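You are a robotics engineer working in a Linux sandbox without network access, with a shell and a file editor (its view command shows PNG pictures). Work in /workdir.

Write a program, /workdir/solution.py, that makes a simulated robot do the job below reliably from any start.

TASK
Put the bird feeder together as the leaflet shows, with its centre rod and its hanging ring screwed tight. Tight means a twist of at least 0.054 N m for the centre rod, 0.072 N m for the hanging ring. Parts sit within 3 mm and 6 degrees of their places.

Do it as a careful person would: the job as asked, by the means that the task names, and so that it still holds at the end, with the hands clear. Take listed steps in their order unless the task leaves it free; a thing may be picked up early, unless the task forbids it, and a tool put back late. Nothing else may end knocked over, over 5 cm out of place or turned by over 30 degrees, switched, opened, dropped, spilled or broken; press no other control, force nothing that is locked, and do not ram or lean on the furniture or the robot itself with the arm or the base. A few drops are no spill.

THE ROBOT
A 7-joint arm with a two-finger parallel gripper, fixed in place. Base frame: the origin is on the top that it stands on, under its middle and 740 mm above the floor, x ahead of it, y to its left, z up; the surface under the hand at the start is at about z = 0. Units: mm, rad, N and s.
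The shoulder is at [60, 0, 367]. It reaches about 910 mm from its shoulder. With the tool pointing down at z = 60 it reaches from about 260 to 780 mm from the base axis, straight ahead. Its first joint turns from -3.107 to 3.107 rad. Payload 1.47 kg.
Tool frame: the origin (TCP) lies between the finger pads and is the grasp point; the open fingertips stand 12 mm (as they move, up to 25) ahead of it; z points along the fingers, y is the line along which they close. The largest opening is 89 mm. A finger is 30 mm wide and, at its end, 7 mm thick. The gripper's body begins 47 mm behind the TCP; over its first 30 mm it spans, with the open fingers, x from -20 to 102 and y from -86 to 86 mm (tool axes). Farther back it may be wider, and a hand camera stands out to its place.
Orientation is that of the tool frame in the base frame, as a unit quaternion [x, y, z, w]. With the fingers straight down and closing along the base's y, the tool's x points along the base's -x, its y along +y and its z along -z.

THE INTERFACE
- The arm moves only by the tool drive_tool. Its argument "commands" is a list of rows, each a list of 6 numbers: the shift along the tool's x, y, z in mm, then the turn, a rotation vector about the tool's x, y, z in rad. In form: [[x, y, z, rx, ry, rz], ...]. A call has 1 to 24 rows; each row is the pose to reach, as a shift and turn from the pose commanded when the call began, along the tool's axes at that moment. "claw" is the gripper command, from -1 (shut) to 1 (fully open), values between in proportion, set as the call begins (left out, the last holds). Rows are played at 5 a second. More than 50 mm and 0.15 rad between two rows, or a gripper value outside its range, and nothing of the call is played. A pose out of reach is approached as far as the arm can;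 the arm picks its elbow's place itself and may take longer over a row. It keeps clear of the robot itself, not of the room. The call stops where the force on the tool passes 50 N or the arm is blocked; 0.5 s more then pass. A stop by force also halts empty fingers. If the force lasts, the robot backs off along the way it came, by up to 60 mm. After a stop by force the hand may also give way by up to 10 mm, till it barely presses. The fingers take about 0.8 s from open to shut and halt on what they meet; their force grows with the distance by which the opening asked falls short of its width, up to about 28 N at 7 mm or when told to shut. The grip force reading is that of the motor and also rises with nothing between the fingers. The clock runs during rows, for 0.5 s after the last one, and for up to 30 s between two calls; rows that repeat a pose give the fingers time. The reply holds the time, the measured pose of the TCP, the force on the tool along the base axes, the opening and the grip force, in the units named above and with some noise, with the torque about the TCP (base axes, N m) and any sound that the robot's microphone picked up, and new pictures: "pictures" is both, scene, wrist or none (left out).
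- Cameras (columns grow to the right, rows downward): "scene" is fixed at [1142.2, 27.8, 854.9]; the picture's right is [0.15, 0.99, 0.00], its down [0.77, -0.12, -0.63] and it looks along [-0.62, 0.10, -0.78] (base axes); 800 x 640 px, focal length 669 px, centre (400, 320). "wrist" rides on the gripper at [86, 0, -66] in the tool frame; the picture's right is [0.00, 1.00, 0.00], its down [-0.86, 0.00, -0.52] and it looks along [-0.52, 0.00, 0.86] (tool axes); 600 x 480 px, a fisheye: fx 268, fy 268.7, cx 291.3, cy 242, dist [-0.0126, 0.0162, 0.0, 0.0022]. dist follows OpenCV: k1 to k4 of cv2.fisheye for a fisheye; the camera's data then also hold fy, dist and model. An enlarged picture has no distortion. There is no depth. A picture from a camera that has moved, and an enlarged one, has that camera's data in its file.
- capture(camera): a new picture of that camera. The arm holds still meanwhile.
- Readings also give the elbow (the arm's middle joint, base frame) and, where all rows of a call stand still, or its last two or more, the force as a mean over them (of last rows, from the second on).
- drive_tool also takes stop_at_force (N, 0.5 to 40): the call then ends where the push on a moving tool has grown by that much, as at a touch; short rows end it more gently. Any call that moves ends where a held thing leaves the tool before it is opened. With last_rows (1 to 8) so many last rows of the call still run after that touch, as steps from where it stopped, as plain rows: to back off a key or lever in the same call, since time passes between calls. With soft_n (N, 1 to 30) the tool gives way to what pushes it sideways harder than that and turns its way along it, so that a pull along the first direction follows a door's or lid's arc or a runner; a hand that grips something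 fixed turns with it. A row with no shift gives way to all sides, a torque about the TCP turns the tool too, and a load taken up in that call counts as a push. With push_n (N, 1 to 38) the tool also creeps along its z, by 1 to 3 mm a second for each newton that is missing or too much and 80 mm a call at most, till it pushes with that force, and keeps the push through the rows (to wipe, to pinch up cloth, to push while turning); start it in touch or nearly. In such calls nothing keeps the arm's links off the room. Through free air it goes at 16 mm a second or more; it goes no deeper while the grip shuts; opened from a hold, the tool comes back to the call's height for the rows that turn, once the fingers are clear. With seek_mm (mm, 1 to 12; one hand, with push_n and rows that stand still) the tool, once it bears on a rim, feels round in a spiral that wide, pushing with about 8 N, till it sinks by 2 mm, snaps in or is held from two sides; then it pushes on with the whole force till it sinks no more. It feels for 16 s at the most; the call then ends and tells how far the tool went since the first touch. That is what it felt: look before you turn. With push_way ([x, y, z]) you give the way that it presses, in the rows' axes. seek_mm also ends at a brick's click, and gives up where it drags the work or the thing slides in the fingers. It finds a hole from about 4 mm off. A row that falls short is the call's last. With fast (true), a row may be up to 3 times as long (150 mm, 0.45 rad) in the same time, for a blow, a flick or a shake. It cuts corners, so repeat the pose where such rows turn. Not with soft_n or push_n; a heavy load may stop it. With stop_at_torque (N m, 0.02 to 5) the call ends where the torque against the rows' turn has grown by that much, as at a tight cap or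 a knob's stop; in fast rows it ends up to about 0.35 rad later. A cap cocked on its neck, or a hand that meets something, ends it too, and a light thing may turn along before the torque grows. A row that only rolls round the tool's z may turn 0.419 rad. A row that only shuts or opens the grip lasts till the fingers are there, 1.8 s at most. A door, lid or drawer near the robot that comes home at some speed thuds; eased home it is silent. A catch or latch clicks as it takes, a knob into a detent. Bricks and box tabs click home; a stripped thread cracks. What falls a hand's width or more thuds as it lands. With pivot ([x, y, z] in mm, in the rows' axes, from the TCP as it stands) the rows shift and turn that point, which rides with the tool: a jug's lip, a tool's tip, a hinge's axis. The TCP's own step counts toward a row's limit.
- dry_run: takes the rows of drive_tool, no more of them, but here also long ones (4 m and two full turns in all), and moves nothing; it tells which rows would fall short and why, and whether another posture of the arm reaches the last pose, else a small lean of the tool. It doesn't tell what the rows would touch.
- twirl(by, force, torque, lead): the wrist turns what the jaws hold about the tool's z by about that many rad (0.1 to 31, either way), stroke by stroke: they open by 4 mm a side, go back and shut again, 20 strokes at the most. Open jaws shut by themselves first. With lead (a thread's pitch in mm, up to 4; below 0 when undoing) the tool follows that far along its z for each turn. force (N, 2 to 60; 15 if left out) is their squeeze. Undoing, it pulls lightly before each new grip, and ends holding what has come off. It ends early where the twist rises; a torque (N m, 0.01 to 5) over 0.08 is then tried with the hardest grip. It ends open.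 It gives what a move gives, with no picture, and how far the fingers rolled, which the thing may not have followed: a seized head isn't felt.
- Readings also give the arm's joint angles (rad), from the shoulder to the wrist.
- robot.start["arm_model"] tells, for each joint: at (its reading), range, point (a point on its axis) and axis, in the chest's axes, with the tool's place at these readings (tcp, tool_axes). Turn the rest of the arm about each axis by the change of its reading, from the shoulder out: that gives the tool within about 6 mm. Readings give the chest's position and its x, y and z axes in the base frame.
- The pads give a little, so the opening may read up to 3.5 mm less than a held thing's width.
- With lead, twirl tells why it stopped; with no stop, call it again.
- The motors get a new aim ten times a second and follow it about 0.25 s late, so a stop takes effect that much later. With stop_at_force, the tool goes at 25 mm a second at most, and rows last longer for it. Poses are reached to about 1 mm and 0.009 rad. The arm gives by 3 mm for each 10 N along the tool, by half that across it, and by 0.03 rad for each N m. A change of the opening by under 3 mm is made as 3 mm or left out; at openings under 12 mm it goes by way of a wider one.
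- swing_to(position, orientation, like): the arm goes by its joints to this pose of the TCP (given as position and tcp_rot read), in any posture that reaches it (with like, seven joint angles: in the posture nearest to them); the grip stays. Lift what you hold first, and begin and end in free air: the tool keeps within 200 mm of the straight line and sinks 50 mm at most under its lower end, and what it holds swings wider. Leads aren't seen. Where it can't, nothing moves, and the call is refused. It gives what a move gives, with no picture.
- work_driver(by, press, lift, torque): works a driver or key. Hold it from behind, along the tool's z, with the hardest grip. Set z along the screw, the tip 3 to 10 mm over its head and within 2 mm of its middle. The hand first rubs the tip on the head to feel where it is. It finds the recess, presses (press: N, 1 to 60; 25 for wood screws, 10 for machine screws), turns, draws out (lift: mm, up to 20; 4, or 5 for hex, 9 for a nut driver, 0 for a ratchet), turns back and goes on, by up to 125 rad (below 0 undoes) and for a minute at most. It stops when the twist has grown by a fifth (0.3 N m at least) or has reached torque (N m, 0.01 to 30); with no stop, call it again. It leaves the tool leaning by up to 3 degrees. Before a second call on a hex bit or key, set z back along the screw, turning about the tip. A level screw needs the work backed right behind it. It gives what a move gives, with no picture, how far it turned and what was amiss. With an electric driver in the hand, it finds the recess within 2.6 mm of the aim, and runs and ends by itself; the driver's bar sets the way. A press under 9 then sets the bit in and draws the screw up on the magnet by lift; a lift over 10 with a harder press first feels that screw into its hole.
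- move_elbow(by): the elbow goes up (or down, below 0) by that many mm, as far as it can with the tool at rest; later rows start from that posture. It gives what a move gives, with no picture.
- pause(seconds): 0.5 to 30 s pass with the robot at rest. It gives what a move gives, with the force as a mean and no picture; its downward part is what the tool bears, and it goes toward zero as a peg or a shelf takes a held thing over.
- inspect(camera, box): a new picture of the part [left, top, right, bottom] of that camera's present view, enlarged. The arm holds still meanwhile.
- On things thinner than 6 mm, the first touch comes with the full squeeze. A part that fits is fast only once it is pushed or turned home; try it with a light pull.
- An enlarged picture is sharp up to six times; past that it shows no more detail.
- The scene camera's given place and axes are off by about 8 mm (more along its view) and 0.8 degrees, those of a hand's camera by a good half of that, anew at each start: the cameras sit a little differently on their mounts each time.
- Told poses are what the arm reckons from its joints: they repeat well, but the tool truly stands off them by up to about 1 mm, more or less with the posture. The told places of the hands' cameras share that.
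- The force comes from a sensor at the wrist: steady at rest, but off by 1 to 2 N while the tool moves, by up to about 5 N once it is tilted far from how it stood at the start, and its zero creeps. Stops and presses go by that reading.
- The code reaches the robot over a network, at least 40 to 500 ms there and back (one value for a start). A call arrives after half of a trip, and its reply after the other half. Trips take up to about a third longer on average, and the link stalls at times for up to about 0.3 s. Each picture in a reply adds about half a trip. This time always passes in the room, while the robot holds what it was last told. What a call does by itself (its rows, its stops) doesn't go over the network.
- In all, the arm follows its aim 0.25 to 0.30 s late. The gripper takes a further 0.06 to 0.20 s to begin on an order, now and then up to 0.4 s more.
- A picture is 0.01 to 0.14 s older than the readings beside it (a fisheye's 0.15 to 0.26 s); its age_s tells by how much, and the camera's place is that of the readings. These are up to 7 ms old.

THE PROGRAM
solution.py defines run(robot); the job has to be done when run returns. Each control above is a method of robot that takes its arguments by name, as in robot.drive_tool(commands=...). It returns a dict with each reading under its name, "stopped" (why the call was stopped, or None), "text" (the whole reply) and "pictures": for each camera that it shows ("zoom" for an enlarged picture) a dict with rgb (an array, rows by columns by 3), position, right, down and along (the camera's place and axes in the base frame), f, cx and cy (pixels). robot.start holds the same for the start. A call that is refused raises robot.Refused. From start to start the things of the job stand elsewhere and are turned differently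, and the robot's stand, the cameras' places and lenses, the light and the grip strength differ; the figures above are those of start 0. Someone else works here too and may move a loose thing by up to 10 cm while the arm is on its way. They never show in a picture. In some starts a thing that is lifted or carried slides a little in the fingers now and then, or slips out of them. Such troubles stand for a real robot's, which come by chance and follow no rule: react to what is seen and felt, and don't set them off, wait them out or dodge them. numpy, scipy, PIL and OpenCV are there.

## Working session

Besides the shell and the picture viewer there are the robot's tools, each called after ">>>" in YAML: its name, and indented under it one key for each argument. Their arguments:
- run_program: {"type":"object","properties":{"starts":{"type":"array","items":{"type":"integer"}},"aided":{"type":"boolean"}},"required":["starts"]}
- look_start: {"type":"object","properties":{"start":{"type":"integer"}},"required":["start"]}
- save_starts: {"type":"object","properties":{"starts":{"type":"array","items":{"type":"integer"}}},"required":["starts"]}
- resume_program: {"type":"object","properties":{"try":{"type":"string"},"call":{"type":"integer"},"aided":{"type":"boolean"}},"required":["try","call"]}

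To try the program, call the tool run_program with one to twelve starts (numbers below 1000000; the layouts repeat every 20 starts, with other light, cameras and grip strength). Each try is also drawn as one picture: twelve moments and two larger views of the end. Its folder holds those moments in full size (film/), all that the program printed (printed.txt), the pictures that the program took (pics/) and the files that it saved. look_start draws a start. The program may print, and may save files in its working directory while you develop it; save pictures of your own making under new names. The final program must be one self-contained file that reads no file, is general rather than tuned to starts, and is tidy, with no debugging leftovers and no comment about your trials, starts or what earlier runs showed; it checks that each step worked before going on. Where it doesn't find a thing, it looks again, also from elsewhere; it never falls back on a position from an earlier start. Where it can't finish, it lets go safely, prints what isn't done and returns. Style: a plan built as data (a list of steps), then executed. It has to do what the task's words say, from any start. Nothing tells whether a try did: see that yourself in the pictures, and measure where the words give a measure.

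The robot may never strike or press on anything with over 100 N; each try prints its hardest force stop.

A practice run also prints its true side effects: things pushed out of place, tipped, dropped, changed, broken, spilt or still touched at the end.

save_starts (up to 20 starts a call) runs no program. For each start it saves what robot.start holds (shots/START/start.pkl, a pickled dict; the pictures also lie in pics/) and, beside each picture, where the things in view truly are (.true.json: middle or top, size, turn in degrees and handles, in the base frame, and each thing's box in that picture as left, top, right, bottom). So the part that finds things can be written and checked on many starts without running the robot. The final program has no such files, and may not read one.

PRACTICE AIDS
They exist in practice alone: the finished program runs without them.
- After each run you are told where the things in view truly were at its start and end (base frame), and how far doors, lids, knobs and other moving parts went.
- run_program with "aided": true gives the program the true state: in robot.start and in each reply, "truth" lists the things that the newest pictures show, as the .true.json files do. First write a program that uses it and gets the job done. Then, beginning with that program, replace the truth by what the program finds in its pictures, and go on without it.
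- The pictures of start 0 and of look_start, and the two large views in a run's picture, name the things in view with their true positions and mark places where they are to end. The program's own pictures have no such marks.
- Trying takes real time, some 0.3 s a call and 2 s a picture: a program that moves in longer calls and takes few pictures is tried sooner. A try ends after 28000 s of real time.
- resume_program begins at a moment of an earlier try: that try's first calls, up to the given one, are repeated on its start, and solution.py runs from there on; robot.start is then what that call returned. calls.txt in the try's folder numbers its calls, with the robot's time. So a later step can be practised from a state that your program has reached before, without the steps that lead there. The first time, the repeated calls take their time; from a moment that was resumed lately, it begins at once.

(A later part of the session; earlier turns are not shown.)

View /workdir/runs/039_start1025/film.png

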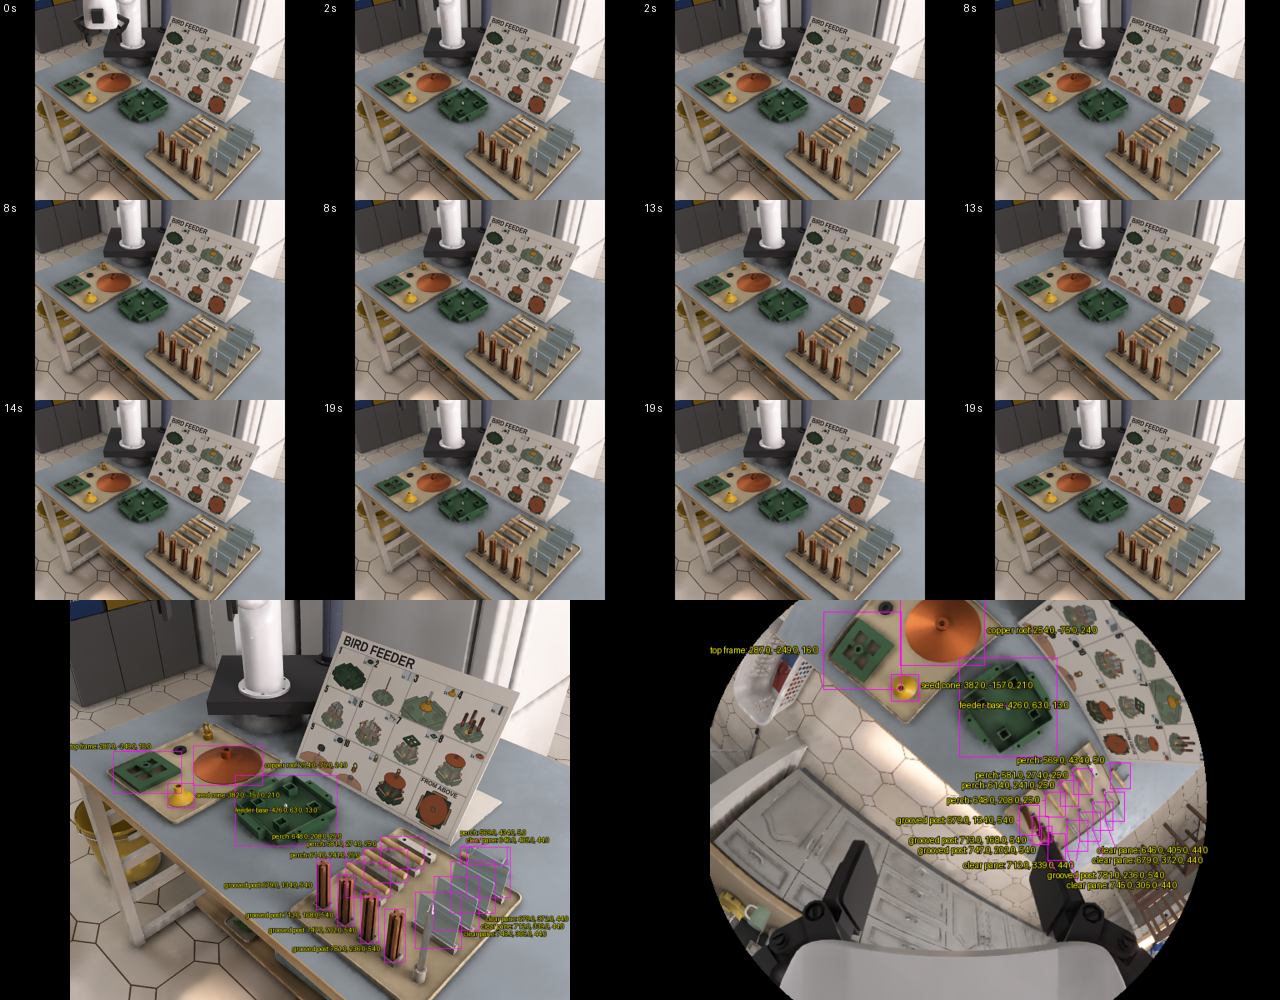

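```bash
cd /workdir; ls; wc -l src/*.py solution.py
```

```text
b
build.sh
dev
pics
runs
shots
solution.py
solution_at_0521.py
src
src_v10
src_v11
src_v12
src_v13
src_v2
src_v3
src_v4
src_v5
src_v6
src_v7
src_v8
src_v9
start0
   304 src/a_geom.py
   339 src/b_shapes.py
   387 src/c_vision.py
   364 src/d_arm.py
   393 src/e_sight.py
   157 src/f_planner.py
   354 src/g_job.py
    15 src/z_run.py
  2287 solution.py
  4600 total
```

```bash
cd /workdir; cat src/d_arm.py
```

```text
# ---------------------------------------------------------------- the arm

LINK_RADIUS, LINK_MARGIN = 58.0, 15.0
LINE, SWING = "line", "swing"
ROUGHLY_KNOWN = {"leaflet": 12.0, "stand": 1.5}
GUIDES = ("base", "rack", "tray")
FIXED = ("stand", "mast", "room")


class Joints:
    """The arm's model: where its tool and links stand at given joint angles."""

    def __init__(self, start):
        model = start["arm_model"]
        chest = pose(start["chest position"], np.array(start["chest axes"]).T)
        self.points = carry(chest, model["point"])
        self.axes = unit(np.array(model["axis"]) @ chest[:3, :3].T)
        self.tool = chest @ pose(model["tcp"], np.array(model["tool_axes"]).T)
        self.at = np.array(model["at"])
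        self.low, self.high = np.array(model["range"]).T + [[0.08], [-0.08]]

    def forward(self, angles):
        """The tool's pose, and a point and the direction of each joint's axis."""
        rotation, shift, points, axes = np.eye(3), np.zeros(3), [], []
        for point, axis, angle in zip(self.points, self.axes, angles - self.at):
            points.append(rotation @ point + shift)
            axes.append(rotation @ axis)
            rotation = rotation @ turn(axis * angle)
            shift = points[-1] - rotation @ point
        return pose(shift, rotation) @ self.tool, np.array(points), np.array(axes)

    def bearing(self, point):
        return np.arctan2(*(point - self.points[0])[1::-1])

    def wrist_turn(self, tool):
        """About how far the last joint stands from its middle at a tool pose."""
        level = turn(np.cross(tool[:3, 2], -UP)) @ tool[:3, :3]
        return wrap(self.bearing(carry(tool, (0, 0, -200))) - heading(level))

    def solve(self, tool):
        """Joint angles for a tool pose with the elbow and the forearm about upright, or None."""
        angles = np.array([self.bearing(carry(tool, (0, 0, -200))), 0, 0, 2.1, 0, 1.1, self.wrist_turn(tool)])
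        upright = np.diag([0, 0, 0.02, 0, 0.012, 0, 0])
        for _ in range(25):
            now, points, axes = self.forward(angles)
            miss = np.r_[(tool - now)[:3, 3] / 300, cv2.Rodrigues(tool[:3, :3] @ now[:3, :3].T)[0][:, 0]]
            slopes = np.r_[np.cross(axes, now[:3, 3] - points).T / 300, axes.T, upright]
            step = np.linalg.solve(slopes.T @ slopes + 1e-4 * np.eye(7), slopes.T @ np.r_[miss, -upright @ angles])
            if norm(miss) < 3e-3 and norm(step) < 0.03:
                return angles
            angles = np.clip(angles + step * min(1.0, 0.5 / norm(step)), self.low, self.high)
        return None

    def strain(self, angles):
        """How awkward a posture is: near a joint's end, stretched out at elbow or wrist, or twisted."""
        room = np.minimum(angles - self.low, self.high - angles)
        stretch = max(0.75 - angles[3], 0) + max(0.35 - abs(angles[5]), 0)
        return np.maximum(0.45 - room, 0).sum() + stretch + 0.1 * (angles[2] ** 2 + angles[4] ** 2)

    def links(self, angles):
        """Points along the middle of the arm, from the shoulder to the hand; elbow and wrist bulge to one side."""
        tool, points, axes = self.forward(angles)
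        chain = [points[1], points[2], points[3], points[3] - 70 * axes[3], points[5] - 170 * axes[4],
                 points[5] - 50 * axes[5], points[5] + 15 * axes[5], carry(tool, (0, 0, -245)), carry(tool, (0, 0, -170))]
        return np.vstack([along(a, b, 30) for a, b in zip(chain, chain[1:])])


def twisted(angles):
    """Whether the elbow stands out to one side."""
    return abs(angles[2]) > 0.35


def between(start, goal, share):
    """The pose at a share of the straight way from start to goal."""
    return start @ pose(share * carry(inv(start), goal[:3, 3]), share * turn_of(inv(start) @ goal))


def distance(a, b):
    """How unlike two poses are, with a turn counted 100 mm out from its axis."""
    return apart(a, b) + 100 * norm(turn_of(inv(a) @ b))


def backed(tool, length):
    return tool @ pose((0, 0, -length))


class Arm:
    """Moves the arm, works the fingers and takes pictures.

    held is the part in the fingers, in the tool's frame; grasp is the opening at which they hold it.
    """

    def __init__(self, robot):
        self.robot = robot
        self.joints = Joints(robot.start)
        self.held = self.grasp = self.scene = None
        self.read(robot.start)
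        self.mount = inv(self.tool) @ told_pose(robot.start["pictures"]["wrist"])
        self.lens = View(robot.start["pictures"]["wrist"])
        self.tint = self.lens.tint

    def read(self, reply, way=()):
        """Takes in a reply. Rows count from the commanded pose, the aim: it is kept track of along their way."""
        self.tool = pose(reply["position"], Rotation.from_quat(reply["tcp_rot"]).as_matrix())
        if reply["stopped"]:
            way = [between(a, b, share) for a, b in zip(way, way[1:]) for share in np.linspace(0, 1, 21)]
            way = sorted(way, key=lambda at: -distance(at, self.tool))
        close = way and distance(way[-1], self.tool) < 6
        self.aim = between(way[-1], self.tool, 0.15) if close else self.tool
        self.angles = np.array(reply["joint angles"])
        self.opening = reply["finger_gap"]
        self.force, self.moment = np.array(reply["ft_force"]), np.array(reply["moment"])
        self.stopped = reply["stopped"]
        if self.held and self.empty:
            self.held, place = None, self.load.centre
            raise Trouble("the part slipped out of the fingers", place)
        if self.held and self.opening < self.grasp - 2.5:
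            fingers, load = Body(hand_shape(round(self.opening + 2)), self.tool), self.load
            slides = (slide for slide in range(40) if gap_between(fingers, Body(load.shape, raised(load.pose, -slide)), 1) > 0)
            self.hold(load.shape, raised(load.pose, -next(slides, 0)))
            raise Trouble("the part has slid in the fingers")
        return reply

    def hold(self, shape, place):
        """Notes that the fingers hold a part, which is now at a pose."""
        self.held, self.grasp = Body(shape, inv(self.tool) @ place), self.opening

    @property
    def empty(self):
        """Whether the fingers have shut on nothing."""
        return self.opening < 1.2

    @property
    def hand(self):
        return Body(hand_shape(round(self.opening)), self.tool)

    @property
    def load(self):
        """The part in the fingers, where it is now."""
        return Body(self.held.shape, self.tool @ self.held.pose)

    def drive(self, rows, **options):
        rows = [[float(value) for value in row] for row in rows]
        way = [self.aim] + [self.aim @ pose(row[:3], row[3:]) for row in rows]
        return self.read(self.robot.drive_tool(commands=rows, **options), way)

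    def line(self, goal, stride=35.0, rest=1, **options):
        """Goes straight to a pose; tells whether it got there without a stop."""
        while True:
            change = inv(self.aim) @ goal
            row = np.r_[change[:3, 3], turn_of(change)]
            count = int(max(norm(row[:3]) / stride, norm(row[3:]) / 0.13)) + 1
            shares = np.minimum(np.arange(1, count + rest + 1) / count, 1)[:24]
            self.drive(np.outer(shares, row), **options)
            if self.stopped or shares[-1] == 1:
                return not self.stopped

    def path(self, poses, **options):
        changes = [inv(self.aim) @ at for at in poses]
        self.drive([np.r_[change[:3, 3], turn_of(change)] for change in changes], **options)

    def roll(self, angle, position, stride, **options):
        """Turns the tool about its own z at a position close by, and rests."""
        count = int(abs(angle) / stride) + 1
        shares = np.minimum(np.arange(count + 3) / count, 1)
        self.drive([np.r_[carry(inv(self.aim), position), 0, 0, share * angle] for share in shares], **options)

    def rest(self):
        """Lets the arm come to rest, so that its readings hold for a picture."""
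        self.drive([np.zeros(6)])

    def swing(self, goal, angles):
        orientation = Rotation.from_matrix(goal[:3, :3]).as_quat()
        self.read(self.robot.swing_to(position=goal[:3, 3].tolist(), orientation=orientation.tolist(), like=angles.tolist()), [goal])

    def lift_elbow(self):
        self.read(self.robot.move_elbow(by=250))

    def fingers(self, opening):
        self.drive([np.zeros(6)] * 2, claw=float(np.clip(2 * opening / WIDEST - 1, -1, 1)))

    def enlarge(self, camera, lens, local, margin):
        """A camera's picture, enlarged around some points that are given in its own frame."""
        pixels = lens.pixels(local)
        half = np.clip(np.ptp(pixels, axis=0).max() / 2 + margin * lens.focal[0] / norm(local.mean(0)), 30, 190)
        middle = np.clip((pixels.min(0) + pixels.max(0)) / 2, half, lens.size - half)
        box = np.r_[middle - half, middle + half].astype(int).tolist()
        return self.robot.inspect(camera=camera, box=box)["pictures"]["zoom"]

    def view(self, picture):
        """A picture that the hand camera has just taken."""
        return View(picture, self.tool, self.mount, [Body(hand_shape(round(self.opening), False), self.tool)], self.tint)

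    def look(self, points, margin):
        """The hand camera's view of some points."""
        return self.view(self.enlarge("wrist", self.lens, carry(inv(self.tool @ self.mount), points), margin))

    def watch(self, points, margin):
        """The fixed camera's view of some points."""
        view = View(self.enlarge("scene", self.scene, carry(inv(self.scene.pose), points), margin), covers=[self.hand])
        view.pose = self.scene.pose
        return view


class Space:
    """What stands on the table, and the ways that keep clear of it."""

    def __init__(self, arm):
        self.arm, self.joints = arm, arm.joints
        self.things = {name: Body(SHAPES[name], np.eye(4)) for name in ("stand", "mast")}

    def others(self, *names):
        return [body for name, body in self.things.items() if name not in names]

    def bearer(self, point):
        """The name of the base or the tray that lies under a point, if any."""
        low = (point * (1, 1, 0) + 2 * UP)[None]
        return next((name for name in GUIDES if self.things[name].distance(low)[0] < 0), None)

    def floor_at(self, point):
        bearer = self.bearer(point)
        return SHAPES[bearer].floor if bearer else 0.0

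    def unsink(self, body):
        """Raises a body that was measured a little into what it lies on."""
        depth = max(self.floor_at(vertex) - vertex[2] for vertex in body.vertices)
        body.pose = raised(body.pose, np.clip(depth, 0, 1.0))

    def move(self, guide, place):
        """Notes a new place of the base or a tray, and so of all that stands on it."""
        change = level(place) @ inv(self.things[guide].pose)
        for body in [body for body in self.others("leaflet", *FIXED) if self.bearer(body.centre) == guide]:
            body.pose = change @ body.pose

    def clear(self, body, margin, skip=()):
        """Whether a body keeps a margin from the table and the things, and more from the leaflet."""
        if body.vertices[:, 2].min() < min(margin, 10):
            return False
        for name, other in self.things.items():
            need = margin + ROUGHLY_KNOWN.get(name, 0)
            if name not in skip and gap_between(body, other, need) < need:
                return False
        return True

    def vacant(self, kind, place, name):
        """Whether no part, the named one aside, is in the way of one of that kind at a pose."""
        body = Body(SHAPES[kind], place)
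        return all(gap_between(body, other, 0) > -1.5 and other.distance(carry(place, body.shape.core)).min() > -0.5
                   for other in self.others(name, *GUIDES))

    def steady(self, name, body):
        """Whether a loose part could rest as it is, with its middle over the points at which something bears it."""
        points = carry(body.pose, np.vstack([solid.points for solid in body.shape.solids]))
        gaps = np.min([points[:, 2], *(other.distance(points) for other in self.others(name, "leaflet"))], 0)
        feet = points[gaps < np.clip(gaps.min(), 0, 3) + 4] - body.centre
        return (feet @ around(UP, 16).T > -3).any(0).all()

    def link_gaps(self, angles):
        """How far the links keep from the table and from each thing that is near them."""
        links, gaps = self.joints.links(angles), []
        for body in self.others("stand"):
            near = norm(links - body.centre, axis=1).min() < body.shape.radius + LINK_RADIUS + LINK_MARGIN
            gaps.append(body.distance(links).min() if near else np.inf)
        return np.array([links[:, 2].min(), *gaps]) - LINK_RADIUS

    def links_clear(self, angles, margin=LINK_MARGIN):
        return (self.link_gaps(angles) > margin).all()

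    def hand_clear(self, tool, opening, margin):
        """Whether the hand and its load are clear of everything at a pose."""
        held = self.arm.held
        bodies = [Body(hand_shape(round(opening)), tool)] + ([Body(held.shape, tool @ held.pose)] if held else [])
        return all(self.clear(body, margin) for body in bodies)

    def free(self, tool, angles, opening, margin, link_margin=LINK_MARGIN):
        return self.links_clear(angles, np.minimum(margin, link_margin)) and self.hand_clear(tool, opening, margin)

    def leg(self, start, angles, goal, refused):
        """How the arm can go from one pose to another: (manner, goal, its angles), or None.

        refused holds the poses that the robot would not swing to. From a twisted posture,
        in which the links may start out too near a thing, it is enough that they get no nearer.
        """
        ends = self.joints.solve(goal)
        if ends is None:
            return None
        sliding = apart(start, goal) < 270 and norm(turn_of(inv(start) @ goal)) < 0.15
        straight = abs(ends - angles).max() < (1.8 if sliding else 0.7) and (sliding or not twisted(angles))
        link_margin = np.minimum(self.link_gaps(angles) - 1, LINK_MARGIN) if twisted(angles) else LINK_MARGIN
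        if not straight and any(distance(goal, other) < 1 for other in refused):
            return None
        length = max(apart(start, goal), 200 * abs(ends - angles).max())
        for share in np.linspace(0, 1, int(length / 18) + 2)[1:]:
            now = angles + share * (ends - angles)
            tool = between(start, goal, share) if straight else self.joints.forward(now)[0]
            margin = np.clip(0.25 * length * min(share, 1 - share), 3, 12 if straight else 30)
            if not self.free(tool, now, self.arm.opening, margin, link_margin):
                return None
        return LINE if straight else SWING, goal, ends

    def route(self, goal, refused):
        """The lowest and most direct way to a pose that is clear, as a list of legs, or None."""
        start, known = self.arm.tool, {}

        def exits(tool):
            lifts = [(h, raised(tool, h)) for h in (0, 50, 110, 180, 260)]
            return lifts + [(h + 30, backed(tool, h)) for h in (70, 150) if tool[2, 2] > -0.98]

        middles = [(0, None)] + [(cost + 150, tool) for cost, tool in self.waypoints(start, goal)]
        ways = itertools.product(enumerate(exits(start)), enumerate(middles), enumerate(exits(goal)))
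        for way in sorted(ways, key=lambda way: sum(cost for _, (cost, _) in way)):
            stops = [((k, index), tool) for k, (index, (_, tool)) in enumerate(way) if index] + [("goal", goal)]
            legs, name, tool, angles = [], "start", start, self.arm.angles
            for next_name, next_tool in stops:
                if (name, next_name) not in known:
                    known[name, next_name] = self.leg(tool, angles, next_tool, refused)
                if known[name, next_name] is None:
                    break
                legs.append(known[name, next_name])
                name, (_, tool, angles) = next_name, legs[-1]
            else:
                return legs
        return None

    def waypoints(self, start, goal):
        """Poses high over the middle of the work, with the hand pointing down."""
        middle = self.things["base"].centre if "base" in self.things else start[:3, 3]
        bearing = self.joints.bearing(middle)
        yaw = bearing - (self.joints.wrist_turn(start) + self.joints.wrist_turn(goal)) / 2
        place = self.joints.points[0][:2] + 420 * np.array([np.cos(bearing), np.sin(bearing)])
        return [(z - 350, pose((*place, z), pointing_down(yaw))) for z in (350, 430, 520)]

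    def rise(self):
        """Takes the hand higher, where more ways are open."""
        arm = self.arm
        way = [raised(arm.tool, height) for height in range(10, 90, 10)]
        if arm.tool[2, 3] > 350 or not all(self.hand_clear(tool, arm.opening, 3) for tool in way):
            raise Trouble("there is no clear way for the arm")
        arm.line(way[-1], 5, stop_at_force=10)

    def travel(self, goal):
        """Goes through free air to a pose; where the robot refuses a swing, it takes a way without that one."""
        arm, refused = self.arm, []
        if twisted(arm.angles) and not self.links_clear(arm.angles):
            arm.lift_elbow()
        for _ in range(8):
            legs = self.route(goal, refused)
            if legs is None:
                self.rise()
                continue
            try:
                for manner, tool, angles in legs:
                    if manner == SWING:
                        arm.swing(tool, angles)
                    else:
                        arm.line(tool, 45)
                    if arm.stopped or apart(arm.tool, tool) > 8:
                        raise Trouble(f"the arm stopped on its way: {arm.stopped}")
                return
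            except arm.robot.Refused:
                dbg("swing refused", xyz(tool), angles)
                refused.append(tool)
        raise Trouble("none of the ways that were tried led there")
```

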